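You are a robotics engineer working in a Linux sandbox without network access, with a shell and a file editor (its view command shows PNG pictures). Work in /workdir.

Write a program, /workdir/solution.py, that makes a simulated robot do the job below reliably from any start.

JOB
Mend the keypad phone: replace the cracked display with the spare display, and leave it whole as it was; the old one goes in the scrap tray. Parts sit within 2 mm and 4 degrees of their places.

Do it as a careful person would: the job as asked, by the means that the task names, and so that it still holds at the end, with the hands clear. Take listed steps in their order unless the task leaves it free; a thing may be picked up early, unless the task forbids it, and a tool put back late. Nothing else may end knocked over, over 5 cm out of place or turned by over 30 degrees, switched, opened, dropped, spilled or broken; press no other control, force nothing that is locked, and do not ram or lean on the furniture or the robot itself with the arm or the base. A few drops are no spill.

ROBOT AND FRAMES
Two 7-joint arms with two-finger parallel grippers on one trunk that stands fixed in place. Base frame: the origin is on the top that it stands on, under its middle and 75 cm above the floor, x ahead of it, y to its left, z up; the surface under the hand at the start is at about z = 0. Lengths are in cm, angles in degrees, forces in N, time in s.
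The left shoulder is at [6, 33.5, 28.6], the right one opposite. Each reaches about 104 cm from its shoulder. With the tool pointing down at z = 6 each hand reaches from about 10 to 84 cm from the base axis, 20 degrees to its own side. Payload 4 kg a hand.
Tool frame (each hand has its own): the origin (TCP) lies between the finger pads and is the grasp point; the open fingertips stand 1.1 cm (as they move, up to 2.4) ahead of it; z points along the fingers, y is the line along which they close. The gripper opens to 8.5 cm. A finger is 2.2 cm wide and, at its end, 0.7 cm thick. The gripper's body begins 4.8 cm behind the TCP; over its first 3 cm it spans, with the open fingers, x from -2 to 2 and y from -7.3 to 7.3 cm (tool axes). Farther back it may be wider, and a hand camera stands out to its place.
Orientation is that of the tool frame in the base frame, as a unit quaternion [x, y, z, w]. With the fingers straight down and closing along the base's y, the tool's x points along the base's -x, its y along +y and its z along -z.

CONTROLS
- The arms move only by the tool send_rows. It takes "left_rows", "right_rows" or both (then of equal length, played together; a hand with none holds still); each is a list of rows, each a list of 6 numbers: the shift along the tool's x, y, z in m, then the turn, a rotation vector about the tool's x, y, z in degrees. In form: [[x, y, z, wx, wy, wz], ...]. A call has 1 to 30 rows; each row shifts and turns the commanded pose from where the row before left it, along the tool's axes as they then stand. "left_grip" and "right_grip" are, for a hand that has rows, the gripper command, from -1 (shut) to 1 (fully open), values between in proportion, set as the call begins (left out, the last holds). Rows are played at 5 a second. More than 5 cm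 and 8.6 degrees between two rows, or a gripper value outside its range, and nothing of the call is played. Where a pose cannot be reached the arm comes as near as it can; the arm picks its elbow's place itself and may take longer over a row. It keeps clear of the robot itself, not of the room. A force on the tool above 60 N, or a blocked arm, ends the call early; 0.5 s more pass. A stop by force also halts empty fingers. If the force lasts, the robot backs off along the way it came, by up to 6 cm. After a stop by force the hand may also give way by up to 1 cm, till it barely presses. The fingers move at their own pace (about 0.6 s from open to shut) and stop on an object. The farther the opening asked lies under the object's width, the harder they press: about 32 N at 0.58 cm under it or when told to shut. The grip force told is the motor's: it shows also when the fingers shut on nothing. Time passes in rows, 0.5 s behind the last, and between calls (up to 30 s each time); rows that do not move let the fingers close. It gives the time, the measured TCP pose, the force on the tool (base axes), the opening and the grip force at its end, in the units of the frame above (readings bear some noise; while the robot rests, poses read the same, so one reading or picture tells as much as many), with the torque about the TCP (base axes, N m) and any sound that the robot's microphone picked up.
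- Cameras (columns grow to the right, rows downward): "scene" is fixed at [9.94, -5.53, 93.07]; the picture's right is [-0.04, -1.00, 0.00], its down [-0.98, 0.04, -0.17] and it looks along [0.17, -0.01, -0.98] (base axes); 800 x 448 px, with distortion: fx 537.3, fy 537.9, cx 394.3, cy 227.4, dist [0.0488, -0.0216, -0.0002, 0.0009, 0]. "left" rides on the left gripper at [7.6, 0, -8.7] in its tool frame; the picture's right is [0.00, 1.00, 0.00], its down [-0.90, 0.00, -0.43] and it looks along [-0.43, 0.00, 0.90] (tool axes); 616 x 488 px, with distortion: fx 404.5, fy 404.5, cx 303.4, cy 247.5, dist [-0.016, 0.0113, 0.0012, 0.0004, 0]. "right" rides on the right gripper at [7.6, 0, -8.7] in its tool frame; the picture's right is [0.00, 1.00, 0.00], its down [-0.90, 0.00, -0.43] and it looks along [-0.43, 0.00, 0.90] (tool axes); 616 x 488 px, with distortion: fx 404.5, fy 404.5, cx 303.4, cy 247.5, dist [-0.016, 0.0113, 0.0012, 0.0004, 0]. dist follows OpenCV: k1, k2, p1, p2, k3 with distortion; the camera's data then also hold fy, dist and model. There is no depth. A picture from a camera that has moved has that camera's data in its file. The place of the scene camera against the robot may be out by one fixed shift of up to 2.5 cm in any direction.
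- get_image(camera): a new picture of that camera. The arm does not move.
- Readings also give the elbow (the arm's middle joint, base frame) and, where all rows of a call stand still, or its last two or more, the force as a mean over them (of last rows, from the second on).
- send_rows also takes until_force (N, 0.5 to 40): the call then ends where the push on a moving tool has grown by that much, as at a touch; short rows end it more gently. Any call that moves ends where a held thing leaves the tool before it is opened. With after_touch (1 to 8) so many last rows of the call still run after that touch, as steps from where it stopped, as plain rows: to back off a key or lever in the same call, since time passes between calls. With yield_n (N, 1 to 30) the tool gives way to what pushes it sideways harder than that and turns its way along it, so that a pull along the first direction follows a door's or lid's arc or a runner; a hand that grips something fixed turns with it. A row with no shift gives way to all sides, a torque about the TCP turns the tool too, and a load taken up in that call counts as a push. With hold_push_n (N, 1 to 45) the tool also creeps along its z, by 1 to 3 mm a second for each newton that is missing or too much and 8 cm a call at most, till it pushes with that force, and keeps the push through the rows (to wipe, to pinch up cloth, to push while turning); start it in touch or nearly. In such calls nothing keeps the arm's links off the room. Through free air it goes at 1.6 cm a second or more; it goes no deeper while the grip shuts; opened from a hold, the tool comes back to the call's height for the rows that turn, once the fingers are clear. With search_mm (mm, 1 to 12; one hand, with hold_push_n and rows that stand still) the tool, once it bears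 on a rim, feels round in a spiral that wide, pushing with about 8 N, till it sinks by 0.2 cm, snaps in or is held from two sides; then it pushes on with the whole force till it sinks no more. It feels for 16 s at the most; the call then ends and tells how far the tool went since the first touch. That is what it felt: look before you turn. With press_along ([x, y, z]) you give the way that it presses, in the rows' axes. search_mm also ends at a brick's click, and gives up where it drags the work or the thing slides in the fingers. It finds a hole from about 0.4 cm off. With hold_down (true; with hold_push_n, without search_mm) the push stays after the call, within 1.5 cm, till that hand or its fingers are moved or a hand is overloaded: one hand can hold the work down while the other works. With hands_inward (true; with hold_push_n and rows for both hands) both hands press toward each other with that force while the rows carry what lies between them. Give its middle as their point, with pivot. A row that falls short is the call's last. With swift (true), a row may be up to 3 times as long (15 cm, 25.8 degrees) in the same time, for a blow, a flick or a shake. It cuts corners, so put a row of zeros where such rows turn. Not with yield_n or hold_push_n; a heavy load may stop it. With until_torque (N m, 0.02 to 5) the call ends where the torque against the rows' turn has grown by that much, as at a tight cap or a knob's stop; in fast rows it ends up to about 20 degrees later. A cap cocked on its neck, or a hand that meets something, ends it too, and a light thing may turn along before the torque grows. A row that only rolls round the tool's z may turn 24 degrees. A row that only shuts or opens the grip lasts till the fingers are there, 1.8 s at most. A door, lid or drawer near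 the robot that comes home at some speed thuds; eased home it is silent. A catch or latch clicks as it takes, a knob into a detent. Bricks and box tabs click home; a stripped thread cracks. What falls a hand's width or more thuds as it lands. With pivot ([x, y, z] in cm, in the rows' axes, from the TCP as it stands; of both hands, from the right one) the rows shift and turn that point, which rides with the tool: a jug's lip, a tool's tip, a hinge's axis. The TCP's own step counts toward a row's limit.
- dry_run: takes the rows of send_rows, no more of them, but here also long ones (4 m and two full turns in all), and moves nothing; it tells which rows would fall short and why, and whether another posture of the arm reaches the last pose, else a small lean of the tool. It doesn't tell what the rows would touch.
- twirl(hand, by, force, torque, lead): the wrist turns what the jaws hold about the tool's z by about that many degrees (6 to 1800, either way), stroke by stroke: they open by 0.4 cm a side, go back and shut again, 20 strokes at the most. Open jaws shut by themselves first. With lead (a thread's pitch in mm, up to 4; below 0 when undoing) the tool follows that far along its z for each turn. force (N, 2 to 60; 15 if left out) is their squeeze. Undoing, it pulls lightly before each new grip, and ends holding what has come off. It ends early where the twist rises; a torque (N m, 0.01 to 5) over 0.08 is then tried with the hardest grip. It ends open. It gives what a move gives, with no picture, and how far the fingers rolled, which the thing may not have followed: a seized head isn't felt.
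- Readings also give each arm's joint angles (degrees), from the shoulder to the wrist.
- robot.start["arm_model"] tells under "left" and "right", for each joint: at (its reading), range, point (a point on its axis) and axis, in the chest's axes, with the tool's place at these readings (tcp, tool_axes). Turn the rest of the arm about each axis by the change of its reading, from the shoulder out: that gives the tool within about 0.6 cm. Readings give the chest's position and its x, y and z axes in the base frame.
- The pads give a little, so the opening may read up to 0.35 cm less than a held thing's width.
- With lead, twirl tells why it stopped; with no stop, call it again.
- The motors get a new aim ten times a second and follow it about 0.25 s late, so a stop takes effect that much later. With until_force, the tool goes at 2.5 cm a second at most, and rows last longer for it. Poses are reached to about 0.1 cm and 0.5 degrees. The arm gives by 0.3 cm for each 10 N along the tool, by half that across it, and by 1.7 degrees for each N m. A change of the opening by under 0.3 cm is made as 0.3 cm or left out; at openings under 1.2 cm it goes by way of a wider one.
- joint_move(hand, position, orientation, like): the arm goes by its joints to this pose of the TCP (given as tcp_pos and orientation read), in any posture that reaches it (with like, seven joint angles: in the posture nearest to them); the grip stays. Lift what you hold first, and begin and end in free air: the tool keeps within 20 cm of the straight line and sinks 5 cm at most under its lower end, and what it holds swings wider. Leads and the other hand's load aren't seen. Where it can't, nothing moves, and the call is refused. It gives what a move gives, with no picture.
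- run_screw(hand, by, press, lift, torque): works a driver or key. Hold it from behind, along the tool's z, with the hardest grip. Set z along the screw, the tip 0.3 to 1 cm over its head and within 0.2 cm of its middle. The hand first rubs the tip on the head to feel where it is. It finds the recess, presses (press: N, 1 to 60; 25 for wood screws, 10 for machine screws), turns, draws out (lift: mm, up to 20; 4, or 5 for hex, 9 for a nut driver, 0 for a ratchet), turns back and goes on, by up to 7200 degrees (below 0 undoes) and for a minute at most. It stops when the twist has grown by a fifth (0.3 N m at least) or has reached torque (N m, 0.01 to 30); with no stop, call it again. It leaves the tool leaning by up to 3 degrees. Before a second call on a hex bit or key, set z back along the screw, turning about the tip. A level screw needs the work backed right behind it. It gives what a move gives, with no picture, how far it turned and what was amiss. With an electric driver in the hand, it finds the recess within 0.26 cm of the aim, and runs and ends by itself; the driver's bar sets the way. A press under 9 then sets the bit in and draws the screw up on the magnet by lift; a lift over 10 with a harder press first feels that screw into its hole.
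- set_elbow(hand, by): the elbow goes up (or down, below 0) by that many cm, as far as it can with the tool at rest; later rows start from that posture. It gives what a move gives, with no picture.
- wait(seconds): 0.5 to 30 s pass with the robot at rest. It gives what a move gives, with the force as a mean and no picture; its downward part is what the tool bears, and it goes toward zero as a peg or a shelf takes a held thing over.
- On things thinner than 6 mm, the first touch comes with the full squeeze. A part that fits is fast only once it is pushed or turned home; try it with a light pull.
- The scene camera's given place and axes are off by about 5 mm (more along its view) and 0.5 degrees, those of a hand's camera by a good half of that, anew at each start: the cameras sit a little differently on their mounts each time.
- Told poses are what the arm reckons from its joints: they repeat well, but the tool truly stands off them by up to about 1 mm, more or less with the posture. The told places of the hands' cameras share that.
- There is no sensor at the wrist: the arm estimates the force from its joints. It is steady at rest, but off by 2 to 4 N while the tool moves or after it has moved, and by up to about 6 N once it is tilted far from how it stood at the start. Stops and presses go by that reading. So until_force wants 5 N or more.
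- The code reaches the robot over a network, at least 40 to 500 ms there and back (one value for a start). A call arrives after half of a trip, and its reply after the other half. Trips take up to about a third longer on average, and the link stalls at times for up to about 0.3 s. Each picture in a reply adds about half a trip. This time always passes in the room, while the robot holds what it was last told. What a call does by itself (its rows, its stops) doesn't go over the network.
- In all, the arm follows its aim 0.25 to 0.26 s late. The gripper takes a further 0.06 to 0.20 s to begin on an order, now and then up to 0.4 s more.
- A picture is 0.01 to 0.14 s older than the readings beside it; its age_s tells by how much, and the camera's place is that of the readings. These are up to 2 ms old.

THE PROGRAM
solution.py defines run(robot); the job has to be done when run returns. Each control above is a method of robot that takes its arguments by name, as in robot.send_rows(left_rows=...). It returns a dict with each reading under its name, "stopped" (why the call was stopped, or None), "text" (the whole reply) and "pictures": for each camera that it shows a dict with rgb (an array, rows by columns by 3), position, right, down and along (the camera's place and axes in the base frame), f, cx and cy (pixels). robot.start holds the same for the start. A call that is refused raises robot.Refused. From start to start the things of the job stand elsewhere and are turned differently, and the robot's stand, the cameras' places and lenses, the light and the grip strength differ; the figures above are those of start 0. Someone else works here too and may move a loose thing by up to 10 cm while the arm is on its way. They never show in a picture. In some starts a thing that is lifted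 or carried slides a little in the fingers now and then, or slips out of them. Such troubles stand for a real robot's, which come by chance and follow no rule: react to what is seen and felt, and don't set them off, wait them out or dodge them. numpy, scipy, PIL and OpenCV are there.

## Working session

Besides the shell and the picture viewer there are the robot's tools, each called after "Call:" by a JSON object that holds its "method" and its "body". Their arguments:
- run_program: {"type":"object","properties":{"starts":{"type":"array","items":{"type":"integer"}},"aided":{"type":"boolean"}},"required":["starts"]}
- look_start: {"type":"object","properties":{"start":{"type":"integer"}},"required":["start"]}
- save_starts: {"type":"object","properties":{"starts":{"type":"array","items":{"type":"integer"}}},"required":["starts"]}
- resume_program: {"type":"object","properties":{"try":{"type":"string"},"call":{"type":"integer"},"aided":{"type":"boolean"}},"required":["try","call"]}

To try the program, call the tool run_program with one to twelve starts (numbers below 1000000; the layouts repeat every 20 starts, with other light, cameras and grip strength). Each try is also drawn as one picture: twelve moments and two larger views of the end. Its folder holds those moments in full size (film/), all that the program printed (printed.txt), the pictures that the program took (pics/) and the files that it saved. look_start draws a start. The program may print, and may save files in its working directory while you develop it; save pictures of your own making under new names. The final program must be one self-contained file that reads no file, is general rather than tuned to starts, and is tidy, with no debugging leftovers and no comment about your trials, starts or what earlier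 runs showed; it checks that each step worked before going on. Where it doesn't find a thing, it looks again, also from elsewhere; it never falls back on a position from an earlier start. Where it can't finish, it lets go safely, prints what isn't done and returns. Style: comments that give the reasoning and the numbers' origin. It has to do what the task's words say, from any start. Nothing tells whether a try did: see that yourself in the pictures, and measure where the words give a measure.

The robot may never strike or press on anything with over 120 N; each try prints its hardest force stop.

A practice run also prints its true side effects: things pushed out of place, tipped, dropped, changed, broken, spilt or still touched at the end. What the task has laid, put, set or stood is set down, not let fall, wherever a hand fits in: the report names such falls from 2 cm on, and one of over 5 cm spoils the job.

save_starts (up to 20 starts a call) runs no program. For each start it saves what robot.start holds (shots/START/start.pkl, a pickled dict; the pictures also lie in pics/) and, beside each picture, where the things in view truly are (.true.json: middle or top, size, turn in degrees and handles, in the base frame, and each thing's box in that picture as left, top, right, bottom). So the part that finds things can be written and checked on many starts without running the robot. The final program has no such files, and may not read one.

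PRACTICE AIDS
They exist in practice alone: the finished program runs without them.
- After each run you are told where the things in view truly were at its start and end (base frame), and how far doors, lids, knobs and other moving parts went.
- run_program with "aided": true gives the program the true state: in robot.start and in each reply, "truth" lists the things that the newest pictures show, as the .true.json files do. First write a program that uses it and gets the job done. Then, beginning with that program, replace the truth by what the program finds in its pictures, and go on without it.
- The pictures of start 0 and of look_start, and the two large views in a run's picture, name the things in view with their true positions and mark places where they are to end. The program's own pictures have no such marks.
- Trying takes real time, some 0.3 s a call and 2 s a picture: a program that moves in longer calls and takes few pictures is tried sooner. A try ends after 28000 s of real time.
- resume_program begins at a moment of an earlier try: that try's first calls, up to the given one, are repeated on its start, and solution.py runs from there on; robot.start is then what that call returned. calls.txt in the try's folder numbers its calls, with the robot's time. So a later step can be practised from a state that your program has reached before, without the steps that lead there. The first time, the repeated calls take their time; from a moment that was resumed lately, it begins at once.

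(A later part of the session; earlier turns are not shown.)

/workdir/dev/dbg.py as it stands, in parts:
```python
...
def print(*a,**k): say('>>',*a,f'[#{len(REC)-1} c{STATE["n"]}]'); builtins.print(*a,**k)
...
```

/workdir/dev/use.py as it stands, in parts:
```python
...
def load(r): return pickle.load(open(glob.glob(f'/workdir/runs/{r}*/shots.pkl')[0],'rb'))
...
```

```bash
cd /workdir && cat dev/dbg.py dev/v.py; ls dev runs; python3 - <<'E'
import pickle
L=pickle.load(open('dev/layouts.pkl','rb'))
print(type(L)); 
for k in (L if isinstance(L,dict) else range(len(L))):
    print(k,L[k])
E
```

```text
# ---- development wrapper
import pickle, traceback
np.set_printoptions(precision=3,suppress=True,linewidth=220)
def show(T): return np.r_[T[:3,3],angles(T)].round(3)
REC=[]; STATE={'truth':None,'n':0,'t':0,'known':{}}
NAMES={'cover':'phone cover','bezel':'display bezel'}
import builtins
LOG=[]
def say(*a): LOG.append(' '.join(map(str,a)))
def print(*a,**k): say('>>',*a,f'[#{len(REC)-1} c{STATE["n"]}]'); builtins.print(*a,**k)
def note(*a,view=None,hand=None,model=None,fits=None,truth=None):
    if hand is not None:
        REC.append(dict(pic=view.picture,camera=view.camera.copy(),tool=hand.tool.copy(),w=hand.width,free=view.free>0,truth=STATE['truth'],finds=[],call=STATE['n'])); return
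    if fits is not None:
        if REC: REC[-1]['finds'].append((next((k for k in('COVER','KEYPAD','BEZEL','DISPLAY','MAT','TRAY') if globals()[k].length==model.length),'PHONE'),[(f.pose,f.match,f.sight) for f in fits[:3]]))
        a=(f'    #{len(REC)-1} c{STATE["n"]}',REC[-1]['finds'][-1][0],*a[1:])
    if truth and STATE['truth']:
        a+=tuple(f"TRUE {x['centre']} {x['yaw']+90:.0f} t{x['tilt']}" for x in STATE['truth'] if x['name']==NAMES.get(truth,truth))
    if a and a[0]=='STEP': a+=(f"[call {STATE['n']} t {STATE['t']}]",)
    say(*a)
class Spy:
    def __init__(s,r): s.r=r; s.start=r.start; s.Refused=r.Refused
    def __getattr__(s,k):
        f=getattr(s.r,k)
        def call(**kw):
            o=f(**kw); STATE['n']+=1; STATE['t']=o.get('t',STATE['t'])
            for l in o.get('text','').splitlines():
                if l.startswith('heard'): say('    <',l,'>')
            t=o.get('truth')
            if t is not None and k=='get_image':
                STATE['truth']=t=t['things'] if isinstance(t,dict) else t
                for x in t:
                    if x['name'] in('parts mat','scrap tray','leaflet') and x['centre'][1]<35:
                        p=STATE['known'].get(x['name'])
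                        if p and np.hypot(p[0]-x['centre'][0],p[1]-x['centre'][1])>.3: print('  !! MOVED',x['name'],p,x['centre'],x['yaw'])
                        STATE['known'][x['name']]=x['centre']
            return o
        return call
_run=run
def run(robot):
    try: _run(Spy(robot))
    except Exception: traceback.print_exc(file=__import__('sys').stdout)
    for r in REC: r['free']=np.packbits(r['free'])
    pickle.dump(REC,open('rec.pkl','wb'))
    open('log.txt','w').write('\n'.join(LOG)+'\n')
    print('END calls',STATE['n'],'pictures',len(REC),'t',STATE['t'])
# usage: v.py run k [k...]  -> /tmp/a.png with best fits overlaid
exec(open('/workdir/dev/use.py').read())
R=rec(sys.argv[1]); ims=[]
raw='raw' in sys.argv; full='full' in sys.argv
for k in [int(a) for a in sys.argv[2:] if a.lstrip('-').isdigit()]:
    e=R[k]; v=rview(e)
    items=[(model_of(n),f[0][0]) for n,f in e['finds'] if f]
    print(k,[(n,show(f[0][0]),round(f[0][1],2)) for n,f in e['finds'] if f])
    if raw: ims.append(e['pic']['rgb'])
    else: ims.append(overlay(v,items,1 if full else 3,crop=not full))
sheet(ims,min(len(ims),2 if len(ims)<=4 else 3),1,'/tmp/a.png')
dev:
ba.py
ba2.py
build.sh
cal.pkl
dbg.py
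e1.py
e10.py
e11.py
e12.py
e13.py
e14.py
e2.py
e3.py
e4.py
e5.py
e6.py
e7.py
e8.py
e9.py
ed.py
f1.py
f2.py
f3.py
f4.py
f5.py
f6.py
f7.py
f8.py
g1.py
g2.py
g3.py
g4.py
g5.py
g6.py
geo.py
layouts.pkl
lib0.py
lib1.py
mont.py
par.json
r1.py
resume.py
sh.py
use.py
v.py
x1.py
x2.py
x3.py

runs:
002_start0
003_start0
004_start0
005_start0
006_start1
007_start1
008_start2
009_start0
010_start0
010_start1
010_start2
010_start3
011_start1
012_start2
013_start2
014_start8
015_start0
016_start1
017_start1
018_start1
019_start1
020_start5
021_start0
021_start13
021_start19
021_start2
<class 'dict'>
0 {'spare display': {'name': 'spare display', 'centre': [26.5, 11.3, 1.3], 'size': [3.6, 4.4, 0.4], 'yaw': -86.0, 'tilt': 0, 'foot_top_z': [1.1, 1.5], 'box': [291, 218, 313, 244]}, 'keypad': {'name': 'keypad', 'centre': [26.2, -5.0, 2.3], 'size': [4.2, 5.3, 0.8], 'yaw': -90.0, 'tilt': 0, 'foot_top_z': [2.0, 2.7], 'box': [383, 215, 406, 243]}, 'display bezel': {'name': 'display bezel', 'centre': [31.3, -5.0, 2.2], 'size': [4.3, 5.5, 0.5], 'yaw': -90.0, 'tilt': 0, 'foot_top_z': [2.0, 2.4], 'box': [382, 187, 405, 210]}, 'phone cover': {'name': 'phone cover', 'centre': [28.8, -5.0, 2.2], 'size': [5.0, 11.6, 0.8], 'yaw': -90.0, 'tilt': 0, 'foot_top_z': [1.8, 2.6], 'box': [379, 182, 410, 248]}, 'cracked display': {'name': 'cracked display', 'centre': [31.5, -5.0, 2.2], 'size': [3.6, 4.4, 0.4], 'yaw': -90.0, 'tilt': 0, 'foot_top_z': [2.0, 2.4], 'box': [384, 188, 402, 210]}, 'leaflet': {'name': 'leaflet', 'centre': [57.3, -4.9, 13.3], 'size': [42.0, 19.3, 26.5], 'yaw': -97.0, 'tilt': 0, 'foot_top_z': [0.0, 26.5], 'box': [261, -2, 529, 125]}, 'scrap tray': {'name': 'scrap tray', 'centre': [27.6, -21.6, 1.1], 'size': [10.0, 11.0, 2.2], 'yaw': -90.0, 'tilt': 0, 'foot_top_z': [0.0, 2.2], 'box': [457,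 187, 519, 251]}, 'parts mat': {'name': 'parts mat', 'centre': [31.6, 16.2, 0.6], 'size': [18.0, 20.0, 1.1], 'yaw': -86.0, 'tilt': 0, 'foot_top_z': [0.0, 1.1], 'box': [222, 147, 330, 266]}, 'keypad phone': {'name': 'keypad phone', 'centre': [28.8, -5.0, 1.5], 'size': [5.0, 11.9, 1.1], 'yaw': -90.0, 'tilt': 0, 'foot_top_z': [1.0, 2.1]}}
1 {'spare display': {'name': 'spare display', 'centre': [21.8, 12.2, 1.3], 'size': [3.6, 4.4, 0.4], 'yaw': -85.0, 'tilt': 0, 'foot_top_z': [1.1, 1.5], 'box': [291, 272, 314, 297]}, 'keypad': {'name': 'keypad', 'centre': [26.2, -5.0, 2.3], 'size': [4.2, 5.3, 0.8], 'yaw': -90.0, 'tilt': 0, 'foot_top_z': [2.0, 2.7], 'box': [361, 228, 383, 252]}, 'display bezel': {'name': 'display bezel', 'centre': [31.3, -5.0, 2.2], 'size': [4.3, 5.5, 0.5], 'yaw': -90.0, 'tilt': 0, 'foot_top_z': [2.0, 2.4], 'box': [353, 209, 375, 229]}, 'phone cover': {'name': 'phone cover', 'centre': [28.8, -5.0, 2.2], 'size': [5.0, 11.6, 0.8], 'yaw': -90.0, 'tilt': 0, 'foot_top_z': [1.8, 2.6], 'box': [351, 205, 386, 257]}, 'cracked display': {'name': 'cracked display', 'centre': [31.5, -5.0, 2.2], 'size': [3.6, 4.4, 0.4], 'yaw': -90.0, 'tilt': 0, 'foot_top_z': [2.0, 2.4], 'box': [355, 210, 373, 228]}, 'leaflet': {'name': 'leaflet', 'centre': [55.9, -4.3, 13.3], 'size': [42.0, 19.3, 26.5], 'yaw': -85.0, 'tilt': 0, 'foot_top_z': [0.0, 26.5], 'box': [228, 8, 425, 201]}, 'parts mat': {'name': 'parts mat', 'centre': [26.9, 17.1, 0.6], 'size': [18.0, 20.0, 1.1], 'yaw': -85.0, 'tilt': 0, 'foot_top_z': [0.0, 1.1], 'box': [225, 219, 329, 329]}, 'keypad phone': {'name': 'keypad phone', 'centre': [28.8, -5.0, 1.5], 'size': [5.0, 11.9, 1.1], 'yaw': -90.0, 'tilt': 0, 'foot_top_z': [1.0, 2.1]}, 'scrap tray': {'name': 'scrap tray', 'centre': [25.2, -22.2, 1.1], 'size': [10.0, 11.0, 2.2],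 'yaw': -66.0, 'tilt': 0, 'foot_top_z': [0.0, 2.2], 'box': [414, 193, 475, 253]}}
2 {'spare display': {'name': 'spare display', 'centre': [33.1, 9.1, 1.3], 'size': [3.6, 4.4, 0.4], 'yaw': -69.0, 'tilt': 0, 'foot_top_z': [1.1, 1.5], 'box': [359, 231, 389, 253]}, 'keypad': {'name': 'keypad', 'centre': [26.2, -5.0, 2.3], 'size': [4.2, 5.3, 0.8], 'yaw': -90.0, 'tilt': 0, 'foot_top_z': [2.0, 2.7], 'box': [344, 288, 378, 312]}, 'display bezel': {'name': 'display bezel', 'centre': [31.3, -5.0, 2.2], 'size': [4.3, 5.5, 0.5], 'yaw': -90.0, 'tilt': 0, 'foot_top_z': [2.0, 2.4], 'box': [377, 281, 408, 303]}, 'phone cover': {'name': 'phone cover', 'centre': [28.8, -5.0, 2.2], 'size': [5.0, 11.6, 0.8], 'yaw': -90.0, 'tilt': 0, 'foot_top_z': [1.8, 2.6], 'box': [338, 278, 415, 318]}, 'cracked display': {'name': 'cracked display', 'centre': [31.5, -5.0, 2.2], 'size': [3.6, 4.4, 0.4], 'yaw': -90.0, 'tilt': 0, 'foot_top_z': [2.0, 2.4], 'box': [380, 283, 407, 302]}, 'leaflet': {'name': 'leaflet', 'centre': [60.5, -11.3, 13.3], 'size': [42.0, 19.3, 26.5], 'yaw': -91.0, 'tilt': 0, 'foot_top_z': [0.0, 26.5], 'box': [463, 83, 709, 404]}, 'parts mat': {'name': 'parts mat', 'centre': [36.6, 15.3, 0.6], 'size': [18.0, 20.0, 1.1], 'yaw': -69.0, 'tilt': 0, 'foot_top_z': [0.0, 1.1], 'box': [340, 183, 450, 270]}, 'keypad phone': {'name': 'keypad phone', 'centre': [28.8, -5.0, 1.5], 'size': [5.0, 11.9, 1.1], 'yaw': -90.0, 'tilt': 0, 'foot_top_z': [1.0, 2.1], 'box': [338, 300, 415, 322]}}
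3 {'spare display': {'name': 'spare display', 'centre': [24.4, 11.6, 1.3], 'size': [3.6, 4.4, 0.4], 'yaw': -93.0, 'tilt': 0, 'foot_top_z': [1.1, 1.5], 'box': [321, 336, 346, 361]}, 'keypad': {'name': 'keypad', 'centre': [26.2, -5.0, 2.3], 'size': [4.2, 5.3, 0.8], 'yaw': -90.0, 'tilt': 0, 'foot_top_z': [2.0, 2.7], 'box': [353, 269, 378, 292]}, 'display bezel': {'name': 'display bezel', 'centre': [31.3, -5.0, 2.2], 'size': [4.3, 5.5, 0.5], 'yaw': -90.0, 'tilt': 0, 'foot_top_z': [2.0, 2.4], 'box': [335, 259, 357, 280]}, 'phone cover': {'name': 'phone cover', 'centre': [28.8, -5.0, 2.2], 'size': [5.0, 11.6, 0.8], 'yaw': -90.0, 'tilt': 0, 'foot_top_z': [1.8, 2.6], 'box': [331, 255, 381, 296]}, 'cracked display': {'name': 'cracked display', 'centre': [31.5, -5.0, 2.2], 'size': [3.6, 4.4, 0.4], 'yaw': -90.0, 'tilt': 0, 'foot_top_z': [2.0, 2.4], 'box': [336, 260, 356, 279]}, 'leaflet': {'name': 'leaflet', 'centre': [55.1, -7.4, 13.3], 'size': [42.0, 19.3, 26.5], 'yaw': -90.0, 'tilt': 0, 'foot_top_z': [0.0, 26.5], 'box': [142, 80, 350, 310]}, 'parts mat': {'name': 'parts mat', 'centre': [30.1, 15.8, 0.6], 'size': [18.0, 20.0, 1.1], 'yaw': -93.0, 'tilt': 0, 'foot_top_z': [0.0, 1.1], 'box': [243, 296, 361, 415]}, 'keypad phone': {'name': 'keypad phone', 'centre': [28.8, -5.0, 1.5], 'size': [5.0, 11.9, 1.1], 'yaw': -90.0, 'tilt': 0, 'foot_top_z': [1.0, 2.1], 'box': [332, 274, 382, 297]}}
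4 {'spare display': {'name': 'spare display', 'centre': [19.0, 9.1, 1.3], 'size': [3.6, 4.4, 0.4], 'yaw': -90.0, 'tilt': 0, 'foot_top_z': [1.1, 1.5], 'box': [345, 312, 371, 338]}, 'keypad': {'name': 'keypad', 'centre': [26.2, -5.0, 2.3], 'size': [4.2, 5.3, 0.8], 'yaw': -90.0, 'tilt': 0, 'foot_top_z': [2.0, 2.7], 'box': [363, 243, 390, 268]}, 'display bezel': {'name': 'display bezel', 'centre': [31.3, -5.0, 2.2], 'size': [4.3, 5.5, 0.5], 'yaw': -90.0, 'tilt': 0, 'foot_top_z': [2.0, 2.4], 'box': [347, 229, 371, 252]}, 'phone cover': {'name': 'phone cover', 'centre': [28.8, -5.0, 2.2], 'size': [5.0, 11.6, 0.8], 'yaw': -90.0, 'tilt': 0, 'foot_top_z': [1.8, 2.6], 'box': [342, 226, 393, 272]}, 'cracked display': {'name': 'cracked display', 'centre': [31.5, -5.0, 2.2], 'size': [3.6, 4.4, 0.4], 'yaw': -90.0, 'tilt': 0, 'foot_top_z': [2.0, 2.4], 'box': [348, 231, 369, 250]}, 'leaflet': {'name': 'leaflet', 'centre': [57.6, 1.8, 13.3], 'size': [42.0, 19.3, 26.5], 'yaw': -90.0, 'tilt': 0, 'foot_top_z': [0.0, 26.5], 'box': [124, 55, 349, 287]}, 'keypad phone': {'name': 'keypad phone', 'centre': [28.8, -5.0, 1.5], 'size': [5.0, 11.9, 1.1], 'yaw': -90.0, 'tilt': 0, 'foot_top_z': [1.0, 2.1], 'box': [342, 241, 394, 274]}, 'parts mat': {'name': 'parts mat', 'centre': [24.5, 13.6, 0.6], 'size': [18.0, 20.0, 1.1], 'yaw': -90.0, 'tilt': 0, 'foot_top_z': [0.0, 1.1], 'box': [263, 268, 386, 388]}, 'scrap tray': {'name': 'scrap tray', 'centre': [21.2, -19.0, 1.1], 'size': [10.0, 11.0, 2.2], 'yaw': -103.0, 'tilt': 0, 'foot_top_z': [0.0, 2.2], 'box': [403, 198, 465, 257]}}
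5 {'spare display': {'name': 'spare display', 'centre': [20.8, 6.7, 1.3], 'size': [3.6, 4.4, 0.4], 'yaw': -73.0, 'tilt': 0, 'foot_top_z': [1.1, 1.5], 'box': [349, 266, 372, 290]}, 'keypad': {'name': 'keypad', 'centre': [26.2, -5.0, 2.3], 'size': [4.2, 5.3, 0.8], 'yaw': -90.0, 'tilt': 0, 'foot_top_z': [2.0, 2.7], 'box': [389, 228, 411, 251]}, 'display bezel': {'name': 'display bezel', 'centre': [31.3, -5.0, 2.2], 'size': [4.3, 5.5, 0.5], 'yaw': -90.0, 'tilt': 0, 'foot_top_z': [2.0, 2.4], 'box': [383, 209, 403, 229]}, 'phone cover': {'name': 'phone cover', 'centre': [28.8, -5.0, 2.2], 'size': [5.0, 11.6, 0.8], 'yaw': -90.0, 'tilt': 0, 'foot_top_z': [1.8, 2.6], 'box': [380, 205, 414, 256]}, 'cracked display': {'name': 'cracked display', 'centre': [31.5, -5.0, 2.2], 'size': [3.6, 4.4, 0.4], 'yaw': -90.0, 'tilt': 0, 'foot_top_z': [2.0, 2.4], 'box': [385, 211, 402, 228]}, 'scrap tray': {'name': 'scrap tray', 'centre': [36.4, -19.7, 1.1], 'size': [10.0, 11.0, 2.2], 'yaw': -91.0, 'tilt': 0, 'foot_top_z': [0.0, 2.2], 'box': [418, 158, 469, 211]}, 'leaflet': {'name': 'leaflet', 'centre': [55.9, -7.6, 13.3], 'size': [42.0, 19.3, 26.5], 'yaw': -88.0, 'tilt': 0, 'foot_top_z': [0.0, 26.5], 'box': [268, 12, 463, 194]}, 'keypad phone': {'name': 'keypad phone', 'centre': [28.8, -5.0, 1.5], 'size': [5.0, 11.9, 1.1], 'yaw': -90.0, 'tilt': 0, 'foot_top_z': [1.0, 2.1]}, 'parts mat': {'name': 'parts mat', 'centre': [24.8, 12.6, 0.6], 'size': [18.0, 20.0, 1.1], 'yaw': -73.0, 'tilt': 0, 'foot_top_z': [0.0, 1.1], 'box': [278, 219, 386, 328]}}
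6 {'spare display': {'name': 'spare display', 'centre': [20.4, 11.8, 1.3], 'size': [3.6, 4.4, 0.4], 'yaw': -115.0, 'tilt': 0, 'foot_top_z': [1.1, 1.5], 'box': [312, 283, 328, 302]}, 'keypad': {'name': 'keypad', 'centre': [21.2, -5.0, 2.3], 'size': [4.2, 5.3, 0.8], 'yaw': -90.0, 'tilt': 0, 'foot_top_z': [2.0, 2.7], 'box': [373, 244, 396, 269]}, 'display bezel': {'name': 'display bezel', 'centre': [26.3, -5.0, 2.2], 'size': [4.3, 5.5, 0.5], 'yaw': -90.0, 'tilt': 0, 'foot_top_z': [2.0, 2.4], 'box': [364, 226, 385, 247]}, 'phone cover': {'name': 'phone cover', 'centre': [23.8, -5.0, 2.2], 'size': [5.0, 11.6, 0.8], 'yaw': -90.0, 'tilt': 0, 'foot_top_z': [1.8, 2.6], 'box': [361, 222, 400, 274]}, 'cracked display': {'name': 'cracked display', 'centre': [26.5, -5.0, 2.2], 'size': [3.6, 4.4, 0.4], 'yaw': -90.0, 'tilt': 0, 'foot_top_z': [2.0, 2.4], 'box': [365, 227, 384, 246]}, 'leaflet': {'name': 'leaflet', 'centre': [53.6, -1.7, 13.3], 'size': [42.0, 19.3, 26.5], 'yaw': -86.0, 'tilt': 0, 'foot_top_z': [0.0, 26.5], 'box': [229, 23, 409, 223]}, 'parts mat': {'name': 'parts mat', 'centre': [27.3, 13.5, 0.6], 'size': [18.0, 20.0, 1.1], 'yaw': -115.0, 'tilt': 0, 'foot_top_z': [0.0, 1.1], 'box': [261, 228, 341, 315]}, 'keypad phone': {'name': 'keypad phone', 'centre': [23.8, -5.0, 1.5], 'size': [5.0, 11.9, 1.1], 'yaw': -90.0, 'tilt': 0, 'foot_top_z': [1.0, 2.1]}, 'scrap tray': {'name': 'scrap tray', 'centre': [23.3, -16.3, 1.1], 'size': [10.0, 11.0, 2.2], 'yaw': 104.0, 'tilt': 0, 'foot_top_z': [0.0, 2.2], 'box': [394, 201, 454, 260]}}
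7 {'spare display': {'name': 'spare display', 'centre': [25.3, 6.3, 1.3], 'size': [3.6, 4.4, 0.4], 'yaw': -92.0, 'tilt': 0, 'foot_top_z': [1.1, 1.5], 'box': [292, 224, 312, 246]}, 'keypad': {'name': 'keypad', 'centre': [26.2, -5.0, 2.3], 'size': [4.2, 5.3, 0.8], 'yaw': -90.0, 'tilt': 0, 'foot_top_z': [2.0, 2.7], 'box': [345, 223, 365, 245]}, 'display bezel': {'name': 'display bezel', 'centre': [31.3, -5.0, 2.2], 'size': [4.3, 5.5, 0.5], 'yaw': -90.0, 'tilt': 0, 'foot_top_z': [2.0, 2.4], 'box': [348, 200, 368, 219]}, 'phone cover': {'name': 'phone cover', 'centre': [28.8, -5.0, 2.2], 'size': [5.0, 11.6, 0.8], 'yaw': -90.0, 'tilt': 0, 'foot_top_z': [1.8, 2.6], 'box': [342, 195, 371, 250]}, 'cracked display': {'name': 'cracked display', 'centre': [31.5, -5.0, 2.2], 'size': [3.6, 4.4, 0.4], 'yaw': -90.0, 'tilt': 0, 'foot_top_z': [2.0, 2.4], 'box': [349, 201, 366, 218]}, 'parts mat': {'name': 'parts mat', 'centre': [30.9, 10.7, 0.6], 'size': [18.0, 20.0, 1.1], 'yaw': -92.0, 'tilt': 0, 'foot_top_z': [0.0, 1.1], 'box': [238, 164, 334, 259]}, 'leaflet': {'name': 'leaflet', 'centre': [56.7, -7.2, 13.3], 'size': [42.0, 19.3, 26.5], 'yaw': -84.0, 'tilt': 0, 'foot_top_z': [0.0, 26.5], 'box': [256, 5, 489, 150]}, 'keypad phone': {'name': 'keypad phone', 'centre': [28.8, -5.0, 1.5], 'size': [5.0, 11.9, 1.1], 'yaw': -90.0, 'tilt': 0, 'foot_top_z': [1.0, 2.1], 'box': [343, 201, 371, 251]}, 'shield can': {'name': 'shield can', 'centre': [44.5, 47.2, 1.2], 'size': [1.2, 2.0, 0.3], 'yaw': -90.0, 'tilt': 0, 'foot_top_z': [1.1, 1.4], 'box': [130, 135, 137, 144]}, 'scrap tray': {'name': 'scrap tray', 'centre': [21.5, -19.6, 1.1], 'size': [10.0, 11.0, 2.2], 'yaw': -55.0, 'tilt': 0, 'foot_top_z': [0.0, 2.2], 'box': [390, 229, 455, 296]}}
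< truncated lines 145-148 >
...103.0, 'tilt': 0, 'foot_top_z': [1.1, 1.5], 'box': [324, 285, 347, 309]}, 'keypad': {'name': 'keypad', 'centre': [21.2, -10.0, 2.3], 'size': [4.2, 5.3, 0.8], 'yaw': -90.0, 'tilt': 0, 'foot_top_z': [2.0, 2.7], 'box': [395, 274, 415, 296]}, 'display bezel': {'name': 'display bezel', 'centre': [26.3, -10.0, 2.2], 'size': [4.3, 5.5, 0.5], 'yaw': -90.0, 'tilt': 0, 'foot_top_z': [2.0, 2.4], 'box': [398, 253, 417, 272]}, 'phone cover': {'name': 'phone cover', 'centre': [23.8, -10.0, 2.2], 'size': [5.0, 11.6, 0.8], 'yaw': -90.0, 'tilt': 0, 'foot_top_z': [1.8, 2.6], 'box': [393, 249, 419, 301]}, 'cracked display': {'name': 'cracked display', 'centre': [26.5, -10.0, 2.2], 'size': [3.6, 4.4, 0.4], 'yaw': -90.0, 'tilt': 0, 'foot_top_z': [2.0, 2.4], 'box': [400, 254, 415, 271]}, 'leaflet': {'name': 'leaflet', 'centre': [51.9, -1.1, 13.3], 'size': [42.0, 19.3, 26.5], 'yaw': -91.0, 'tilt': 0, 'foot_top_z': [0.0, 26.5], 'box': [282, 69, 482, 210]}, 'scrap tray': {'name': 'scrap tray', 'centre': [27.2, -23.9, 1.1], 'size': [10.0, 11.0, 2.2], 'yaw': -115.0, 'tilt': 0, 'foot_top_z': [0.0, 2.2], 'box': [439, 238, 501, 300]}, 'parts mat': {'name': 'parts mat', 'centre': [23.9, 8.2, 0.6], 'size': [18.0, 20.0, 1.1], 'yaw': -103.0, 'tilt': 0, 'foot_top_z': [0.0, 1.1], 'box': [279, 221, 377, 322]}}
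12 {'spare display': {'name': 'spare display', 'centre': [24.3, 8.2, 1.3], 'size': [3.6, 4.4, 0.4], 'yaw': -78.0, 'tilt': 0, 'foot_top_z': [1.1, 1.5], 'box': [282, 246, 305, 272]}, 'keypad': {'name': 'keypad', 'centre': [26.2, -5.0, 2.3], 'size': [4.2, 5.3, 0.8], 'yaw': -90.0, 'tilt': 0, 'foot_top_z': [2.0, 2.7], 'box': [349, 231, 370, 256]}, 'display bezel': {'name': 'display bezel', 'centre': [31.3, -5.0, 2.2], 'size': [4.3, 5.5, 0.5], 'yaw': -90.0, 'tilt': 0, 'foot_top_z': [2.0, 2.4], 'box': [348, 207, 368, 227]}, 'phone cover': {'name': 'phone cover', 'centre': [28.8, -5.0, 2.2], 'size': [5.0, 11.6, 0.8], 'yaw': -90.0, 'tilt': 0, 'foot_top_z': [1.8, 2.6], 'box': [345, 202, 373, 261]}, 'cracked display': {'name': 'cracked display', 'centre': [31.5, -5.0, 2.2], 'size': [3.6, 4.4, 0.4], 'yaw': -90.0, 'tilt': 0, 'foot_top_z': [2.0, 2.4], 'box': [350, 208, 367, 227]}, 'leaflet': {'name': 'leaflet', 'centre': [56.2, -7.3, 13.3], 'size': [42.0, 19.3, 26.5], 'yaw': -87.0, 'tilt': 0, 'foot_top_z': [0.0, 26.5], 'box': [229, -3, 475, 161]}, 'parts mat': {'name': 'parts mat', 'centre': [28.7, 13.8, 0.6], 'size': [18.0, 20.0, 1.1], 'yaw': -78.0, 'tilt': 0, 'foot_top_z': [0.0, 1.1], 'box': [213, 184, 321, 300]}, 'keypad phone': {'name': 'keypad phone', 'centre': [28.8, -5.0, 1.5], 'size': [5.0, 11.9, 1.1], 'yaw': -90.0, 'tilt': 0, 'foot_top_z': [1.0, 2.1]}, 'scrap tray': {'name': 'scrap tray', 'centre': [24.2, -19.3, 1.1], 'size': [10.0, 11.0, 2.2], 'yaw': -115.0, 'tilt': 0, 'foot_top_z': [0.0, 2.2], 'box': [400, 217, 465, 285]}, 'shield can': {'name': 'shield can', 'centre': [44.5, 47.2, 1.2], 'size': [1.2, 2.0, 0.3], 'yaw': -90.0, 'tilt': 0, 'foot_top_z': [1.1, 1.4], 'box': [96, 169, 103, 179]}}
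13 {'spare display': {'name': 'spare display', 'centre': [15.1, 6.7, 1.3], 'size': [3.6, 4.4, 0.4], 'yaw': -70.0, 'tilt': 0, 'foot_top_z': [1.1, 1.5], 'box': [360, 290, 386, 316]}, 'keypad': {'name': 'keypad', 'centre': [21.2, -5.0, 2.3], 'size': [4.2, 5.3, 0.8], 'yaw': -90.0, 'tilt': 0, 'foot_top_z': [2.0, 2.7], 'box': [393, 239, 419, 265]}, 'display bezel': {'name': 'display bezel', 'centre': [26.3, -5.0, 2.2], 'size': [4.3, 5.5, 0.5], 'yaw': -90.0, 'tilt': 0, 'foot_top_z': [2.0, 2.4], 'box': [382, 220, 406, 243]}, 'phone cover': {'name': 'phone cover', 'centre': [23.8, -5.0, 2.2], 'size': [5.0, 11.6, 0.8], 'yaw': -90.0, 'tilt': 0, 'foot_top_z': [1.8, 2.6], 'box': [378, 216, 422, 270]}, 'cracked display': {'name': 'cracked display', 'centre': [26.5, -5.0, 2.2], 'size': [3.6, 4.4, 0.4], 'yaw': -90.0, 'tilt': 0, 'foot_top_z': [2.0, 2.4], 'box': [384, 222, 404, 242]}, 'leaflet': {'name': 'leaflet', 'centre': [52.7, -0.7, 13.3], 'size': [42.0, 19.3, 26.5], 'yaw': -92.0, 'tilt': 0, 'foot_top_z': [0.0, 26.5], 'box': [211, 29, 422, 223]}, 'keypad phone': {'name': 'keypad phone', 'centre': [23.8, -5.0, 1.5], 'size': [5.0, 11.9, 1.1], 'yaw': -90.0, 'tilt': 0, 'foot_top_z': [1.0, 2.1], 'box': [378, 228, 423, 271]}, 'scrap tray': {'name': 'scrap tray', 'centre': [13.5, -17.5, 1.1], 'size': [10.0, 11.0, 2.2], 'yaw': -80.0, 'tilt': 0, 'foot_top_z': [0.0, 2.2], 'box': [440, 224, 505, 288]}}
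14 {'spare display': {'name': 'spare display', 'centre': [22.2, 7.4, 1.3], 'size': [3.6, 4.4, 0.4], 'yaw': -97.0, 'tilt': 0, 'foot_top_z': [1.1, 1.5], 'box': [304, 220, 328, 244]}, 'keypad': {'name': 'keypad', 'centre': [26.2, -5.0, 2.3], 'size': [4.2, 5.3, 0.8], 'yaw': -90.0, 'tilt': 0, 'foot_top_z': [2.0, 2.7], 'box': [362, 220, 385, 245]}, 'display bezel': {'name': 'display bezel', 'centre': [31.3, -5.0, 2.2], 'size': [4.3, 5.5, 0.5], 'yaw': -90.0, 'tilt': 0, 'foot_top_z': [2.0, 2.4], 'box': [371, 200, 394, 221]}, 'phone cover': {'name': 'phone cover', 'centre': [28.8, -5.0, 2.2], 'size': [5.0, 11.6, 0.8], 'yaw': -90.0, 'tilt': 0, 'foot_top_z': [1.8, 2.6], 'box': [359, 196, 397, 249]}, 'cracked display': {'name': 'cracked display', 'centre': [31.5, -5.0, 2.2], 'size': [3.6, 4.4, 0.4], 'yaw': -90.0, 'tilt': 0, 'foot_top_z': [2.0, 2.4], 'box': [373, 201, 392, 220]}, 'leaflet': {'name': 'leaflet', 'centre': [56.2, -8.4, 13.3], 'size': [42.0, 19.3, 26.5], 'yaw': -91.0, 'tilt': 0, 'foot_top_z': [0.0, 26.5], 'box': [335, -1, 564, 190]}, 'parts mat': {'name': 'parts mat', 'centre': [28.2, 11.2, 0.6], 'size': [18.0, 20.0, 1.1], 'yaw': -97.0, 'tilt': 0, 'foot_top_z': [0.0, 1.1], 'box': [257, 153, 365, 258]}, 'keypad phone': {'name': 'keypad phone', 'centre': [28.8, -5.0, 1.5], 'size': [5.0, 11.9, 1.1], 'yaw': -90.0, 'tilt': 0, 'foot_top_z': [1.0, 2.1], 'box': [359, 206, 397, 251]}, 'scrap tray': {'name': 'scrap tray', 'centre': [21.9, -22.9, 1.1], 'size': [10.0, 11.0, 2.2], 'yaw': -100.0, 'tilt': 0, 'foot_top_z': [0.0, 2.2], 'box': [413, 247, 476, 312]}}
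15 {'spare display': {'name': 'spare display', 'centre': [25.1, 12.0, 1.3], 'size': [3.6, 4.4, 0.4], 'yaw': -95.0, 'tilt': 0, 'foot_top_z': [1.1, 1.5], 'box': [275, 236, 301, 263]}, 'keypad': {'name': 'keypad', 'centre': [26.2, -5.0, 2.3], 'size': [4.2, 5.3, 0.8], 'yaw': -90.0, 'tilt': 0, 'foot_top_z': [2.0, 2.7], 'box': [376, 231, 401, 259]}, 'display bezel': {'name': 'display bezel', 'centre': [31.3, -5.0, 2.2], 'size': [4.3, 5.5, 0.5], 'yaw': -90.0, 'tilt': 0, 'foot_top_z': [2.0, 2.4], 'box': [378, 203, 402, 226]}, 'phone cover': {'name': 'phone cover', 'centre': [28.8, -5.0, 2.2], 'size': [5.0, 11.6, 0.8], 'yaw': -90.0, 'tilt': 0, 'foot_top_z': [1.8, 2.6], 'box': [373, 197, 406, 265]}, 'cracked display': {'name': 'cracked display', 'centre': [31.5, -5.0, 2.2], 'size': [3.6, 4.4, 0.4], 'yaw': -90.0, 'tilt': 0, 'foot_top_z': [2.0, 2.4], 'box': [381, 204, 400, 225]}, 'parts mat': {'name': 'parts mat', 'centre': [31.0, 16.0, 0.6], 'size': [18.0, 20.0, 1.1], 'yaw': -95.0, 'tilt': 0, 'foot_top_z': [0.0, 1.1], 'box': [206, 158, 330, 279]}, 'scrap tray': {'name': 'scrap tray', 'centre': [35.6, -27.4, 1.1], 'size': [10.0, 11.0, 2.2], 'yaw': -114.0, 'tilt': 0, 'foot_top_z': [0.0, 2.2], 'box': [482, 161, 560, 240]}, 'keypad phone': {'name': 'keypad phone', 'centre': [28.8, -5.0, 1.5], 'size': [5.0, 11.9, 1.1], 'yaw': -90.0, 'tilt': 0, 'foot_top_z': [1.0, 2.1]}, 'leaflet': {'name': 'leaflet', 'centre': [57.2, -15.4, 13.3], 'size': [42.0, 19.3, 26.5], 'yaw': -85.0, 'tilt': 0, 'foot_top_z': [0.0, 26.5], 'box': [324, -2, 591, 141]}, 'shield can': {'name': 'shield can', 'centre': [44.5, 47.2, 1.2], 'size': [1.2, 2.0, 0.3], 'yaw': -90.0, 'tilt': 0, 'foot_top_z': [1.1, 1.4], 'box': [95, 130, 104, 141]}}
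16 {'spare display': {'name': 'spare display', 'centre': [28.6, 11.5, 1.3], 'size': [3.6, 4.4, 0.4], 'yaw': -90.0, 'tilt': 0, 'foot_top_z': [1.1, 1.5], 'box': [282, 213, 304, 237]}, 'keypad': {'name': 'keypad', 'centre': [26.2, -5.0, 2.3], 'size': [4.2, 5.3, 0.8], 'yaw': -90.0, 'tilt': 0, 'foot_top_z': [2.0, 2.7], 'box': [372, 222, 395, 248]}, 'display bezel': {'name': 'display bezel', 'centre': [31.3, -5.0, 2.2], 'size': [4.3, 5.5, 0.5], 'yaw': -90.0, 'tilt': 0, 'foot_top_z': [2.0, 2.4], 'box': [372, 195, 394, 217]}, 'phone cover': {'name': 'phone cover', 'centre': [28.8, -5.0, 2.2], 'size': [5.0, 11.6, 0.8], 'yaw': -90.0, 'tilt': 0, 'foot_top_z': [1.8, 2.6], 'box': [369, 189, 398, 253]}, 'cracked display': {'name': 'cracked display', 'centre': [31.5, -5.0, 2.2], 'size': [3.6, 4.4, 0.4], 'yaw': -90.0, 'tilt': 0, 'foot_top_z': [2.0, 2.4], 'box': [374, 195, 392, 216]}, 'leaflet': {'name': 'leaflet', 'centre': [59.6, -14.0, 13.3], 'size': [42.0, 19.3, 26.5], 'yaw': -93.0, 'tilt': 0, 'foot_top_z': [0.0, 26.5], 'box': [301, -2, 557, 114]}, 'scrap tray': {'name': 'scrap tray', 'centre': [33.6, -24.5, 1.1], 'size': [10.0, 11.0, 2.2], 'yaw': -101.0, 'tilt': 0, 'foot_top_z': [0.0, 2.2], 'box': [457, 160, 521, 228]}, 'parts mat': {'name': 'parts mat', 'centre': [34.1, 15.9, 0.6], 'size': [18.0, 20.0, 1.1], 'yaw': -90.0, 'tilt': 0, 'foot_top_z': [0.0, 1.1], 'box': [219, 145, 320, 252]}, 'keypad phone': {'name': 'keypad phone', 'centre': [28.8, -5.0, 1.5], 'size': [5.0, 11.9, 1.1], 'yaw': -90.0, 'tilt': 0, 'foot_top_z': [1.0, 2.1]}}
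17 {'spare display': {'name': 'spare display', 'centre': [27.2, 11.0, 1.3], 'size': [3.6, 4.4, 0.4], 'yaw': -106.0, 'tilt': 0, 'foot_top_z': [1.1, 1.5], 'box': [337, 181, 357, 200]}, 'keypad': {'name': 'keypad', 'centre': [26.2, -5.0, 2.3], 'size': [4.2, 5.3, 0.8], 'yaw': -90.0, 'tilt': 0, 'foot_top_z': [2.0, 2.7], 'box': [378, 219, 402, 241]}, 'display bezel': {'name': 'display bezel', 'centre': [31.3, -5.0, 2.2], 'size': [4.3, 5.5, 0.5], 'yaw': -90.0, 'tilt': 0, 'foot_top_z': [2.0, 2.4], 'box': [393, 204, 414, 225]}, 'phone cover': {'name': 'phone cover', 'centre': [28.8, -5.0, 2.2], 'size': [5.0, 11.6, 0.8], 'yaw': -90.0, 'tilt': 0, 'foot_top_z': [1.8, 2.6], 'box': [376, 201, 418, 245]}, 'cracked display': {'name': 'cracked display', 'centre': [31.5, -5.0, 2.2], 'size': [3.6, 4.4, 0.4], 'yaw': -90.0, 'tilt': 0, 'foot_top_z': [2.0, 2.4], 'box': [394, 206, 412, 223]}, 'leaflet': {'name': 'leaflet', 'centre': [58.1, -10.1, 13.3], 'size': [42.0, 19.3, 26.5], 'yaw': -87.0, 'tilt': 0, 'foot_top_z': [0.0, 26.5], 'box': [398, 38, 595, 229]}, 'parts mat': {'name': 'parts mat', 'centre': [33.7, 13.9, 0.6], 'size': [18.0, 20.0, 1.1], 'yaw': -106.0, 'tilt': 0, 'foot_top_z': [0.0, 1.1], 'box': [309, 126, 403, 213]}, 'scrap tray': {'name': 'scrap tray', 'centre': [23.2, -27.5, 1.1], 'size': [10.0, 11.0, 2.2], 'yaw': -69.0, 'tilt': 0, 'foot_top_z': [0.0, 2.2], 'box': [425, 269, 476, 323]}, 'keypad phone': {'name': 'keypad phone', 'centre': [28.8, -5.0, 1.5], 'size': [5.0, 11.9, 1.1], 'yaw': -90.0, 'tilt': 0, 'foot_top_z': [1.0, 2.1], 'box': [375, 213, 418, 246]}}
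18 {'spare display': {'name': 'spare display', 'centre': [21.6, 10.6, 1.3], 'size': [3.6, 4.4, 0.4], 'yaw': -81.0, 'tilt': 0, 'foot_top_z': [1.1, 1.5], 'box': [332, 194, 353, 215]}, 'keypad': {'name': 'keypad', 'centre': [26.2, -5.0, 2.3], 'size': [4.2, 5.3, 0.8], 'yaw': -90.0, 'tilt': 0, 'foot_top_z': [2.0, 2.7], 'box': [389, 214, 413, 236]}, 'display bezel': {'name': 'display bezel', 'centre': [31.3, -5.0, 2.2], 'size': [4.3, 5.5, 0.5], 'yaw': -90.0, 'tilt': 0, 'foot_top_z': [2.0, 2.4], 'box': [404, 199, 425, 219]}, 'phone cover': {'name': 'phone cover', 'centre': [28.8, -5.0, 2.2], 'size': [5.0, 11.6, 0.8], 'yaw': -90.0, 'tilt': 0, 'foot_top_z': [1.8, 2.6], 'box': [386, 196, 429, 241]}, 'cracked display': {'name': 'cracked display', 'centre': [31.5, -5.0, 2.2], 'size': [3.6, 4.4, 0.4], 'yaw': -90.0, 'tilt': 0, 'foot_top_z': [2.0, 2.4], 'box': [405, 201, 424, 219]}, 'leaflet': {'name': 'leaflet', 'centre': [57.6, 0.2, 13.3], 'size': [42.0, 19.3, 26.5], 'yaw': -85.0, 'tilt': 0, 'foot_top_z': [0.0, 26.5], 'box': [374, 8, 579, 198]}, 'scrap tray': {'name': 'scrap tray', 'centre': [21.8, -25.4, 1.1], 'size': [10.0, 11.0, 2.2], 'yaw': -72.0, 'tilt': 0, 'foot_top_z': [0.0, 2.2], 'box': [430, 263, 484, 320]}, 'keypad phone': {'name': 'keypad phone', 'centre': [28.8, -5.0, 1.5], 'size': [5.0, 11.9, 1.1], 'yaw': -90.0, 'tilt': 0, 'foot_top_z': [1.0, 2.1], 'box': [386, 207, 429, 242]}, 'parts mat': {'name': 'parts mat', 'centre': [26.3, 15.9, 0.6], 'size': [18.0, 20.0, 1.1], 'yaw': -81.0, 'tilt': 0, 'foot_top_z': [0.0, 1.1], 'box': [291, 139, 386, 227]}}
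19 {'spare display': {'name': 'spare display', 'centre': [19.6, 8.9, 1.3], 'size': [3.6, 4.4, 0.4], 'yaw': -123.0, 'tilt': 0, 'foot_top_z': [1.1, 1.5], 'box': [286, 279, 315, 308]}, 'keypad': {'name': 'keypad', 'centre': [26.2, -10.0, 2.3], 'size': [4.2, 5.3, 0.8], 'yaw': -90.0, 'tilt': 0, 'foot_top_z': [2.0, 2.7], 'box': [392, 270, 417, 296]}, 'display bezel': {'name': 'display bezel', 'centre': [31.3, -10.0, 2.2], 'size': [4.3, 5.5, 0.5], 'yaw': -90.0, 'tilt': 0, 'foot_top_z': [2.0, 2.4], 'box': [399, 246, 423, 269]}, 'phone cover': {'name': 'phone cover', 'centre': [28.8, -10.0, 2.2], 'size': [5.0, 11.6, 0.8], 'yaw': -90.0, 'tilt': 0, 'foot_top_z': [1.8, 2.6], 'box': [389, 242, 427, 302]}, 'cracked display': {'name': 'cracked display', 'centre': [31.5, -10.0, 2.2], 'size': [3.6, 4.4, 0.4], 'yaw': -90.0, 'tilt': 0, 'foot_top_z': [2.0, 2.4], 'box': [402, 248, 421, 268]}, 'leaflet': {'name': 'leaflet', 'centre': [56.4, -1.6, 13.3], 'size': [42.0, 19.3, 26.5], 'yaw': -90.0, 'tilt': 0, 'foot_top_z': [0.0, 26.5], 'box': [296, 21, 528, 210]}, 'parts mat': {'name': 'parts mat', 'centre': [26.6, 9.6, 0.6], 'size': [18.0, 20.0, 1.1], 'yaw': -123.0, 'tilt': 0, 'foot_top_z': [0.0, 1.1], 'box': [243, 204, 376, 326]}, 'keypad phone': {'name': 'keypad phone', 'centre': [28.8, -10.0, 1.5], 'size': [5.0, 11.9, 1.1], 'yaw': -90.0, 'tilt': 0, 'foot_top_z': [1.0, 2.1], 'box': [389, 255, 426, 304]}, 'scrap tray': {'name': 'scrap tray', 'centre': [32.0, -31.3, 1.1], 'size': [10.0, 11.0, 2.2], 'yaw': -126.0, 'tilt': 0, 'foot_top_z': [0.0, 2.2], 'box': [482, 249, 556, 322]}}
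```

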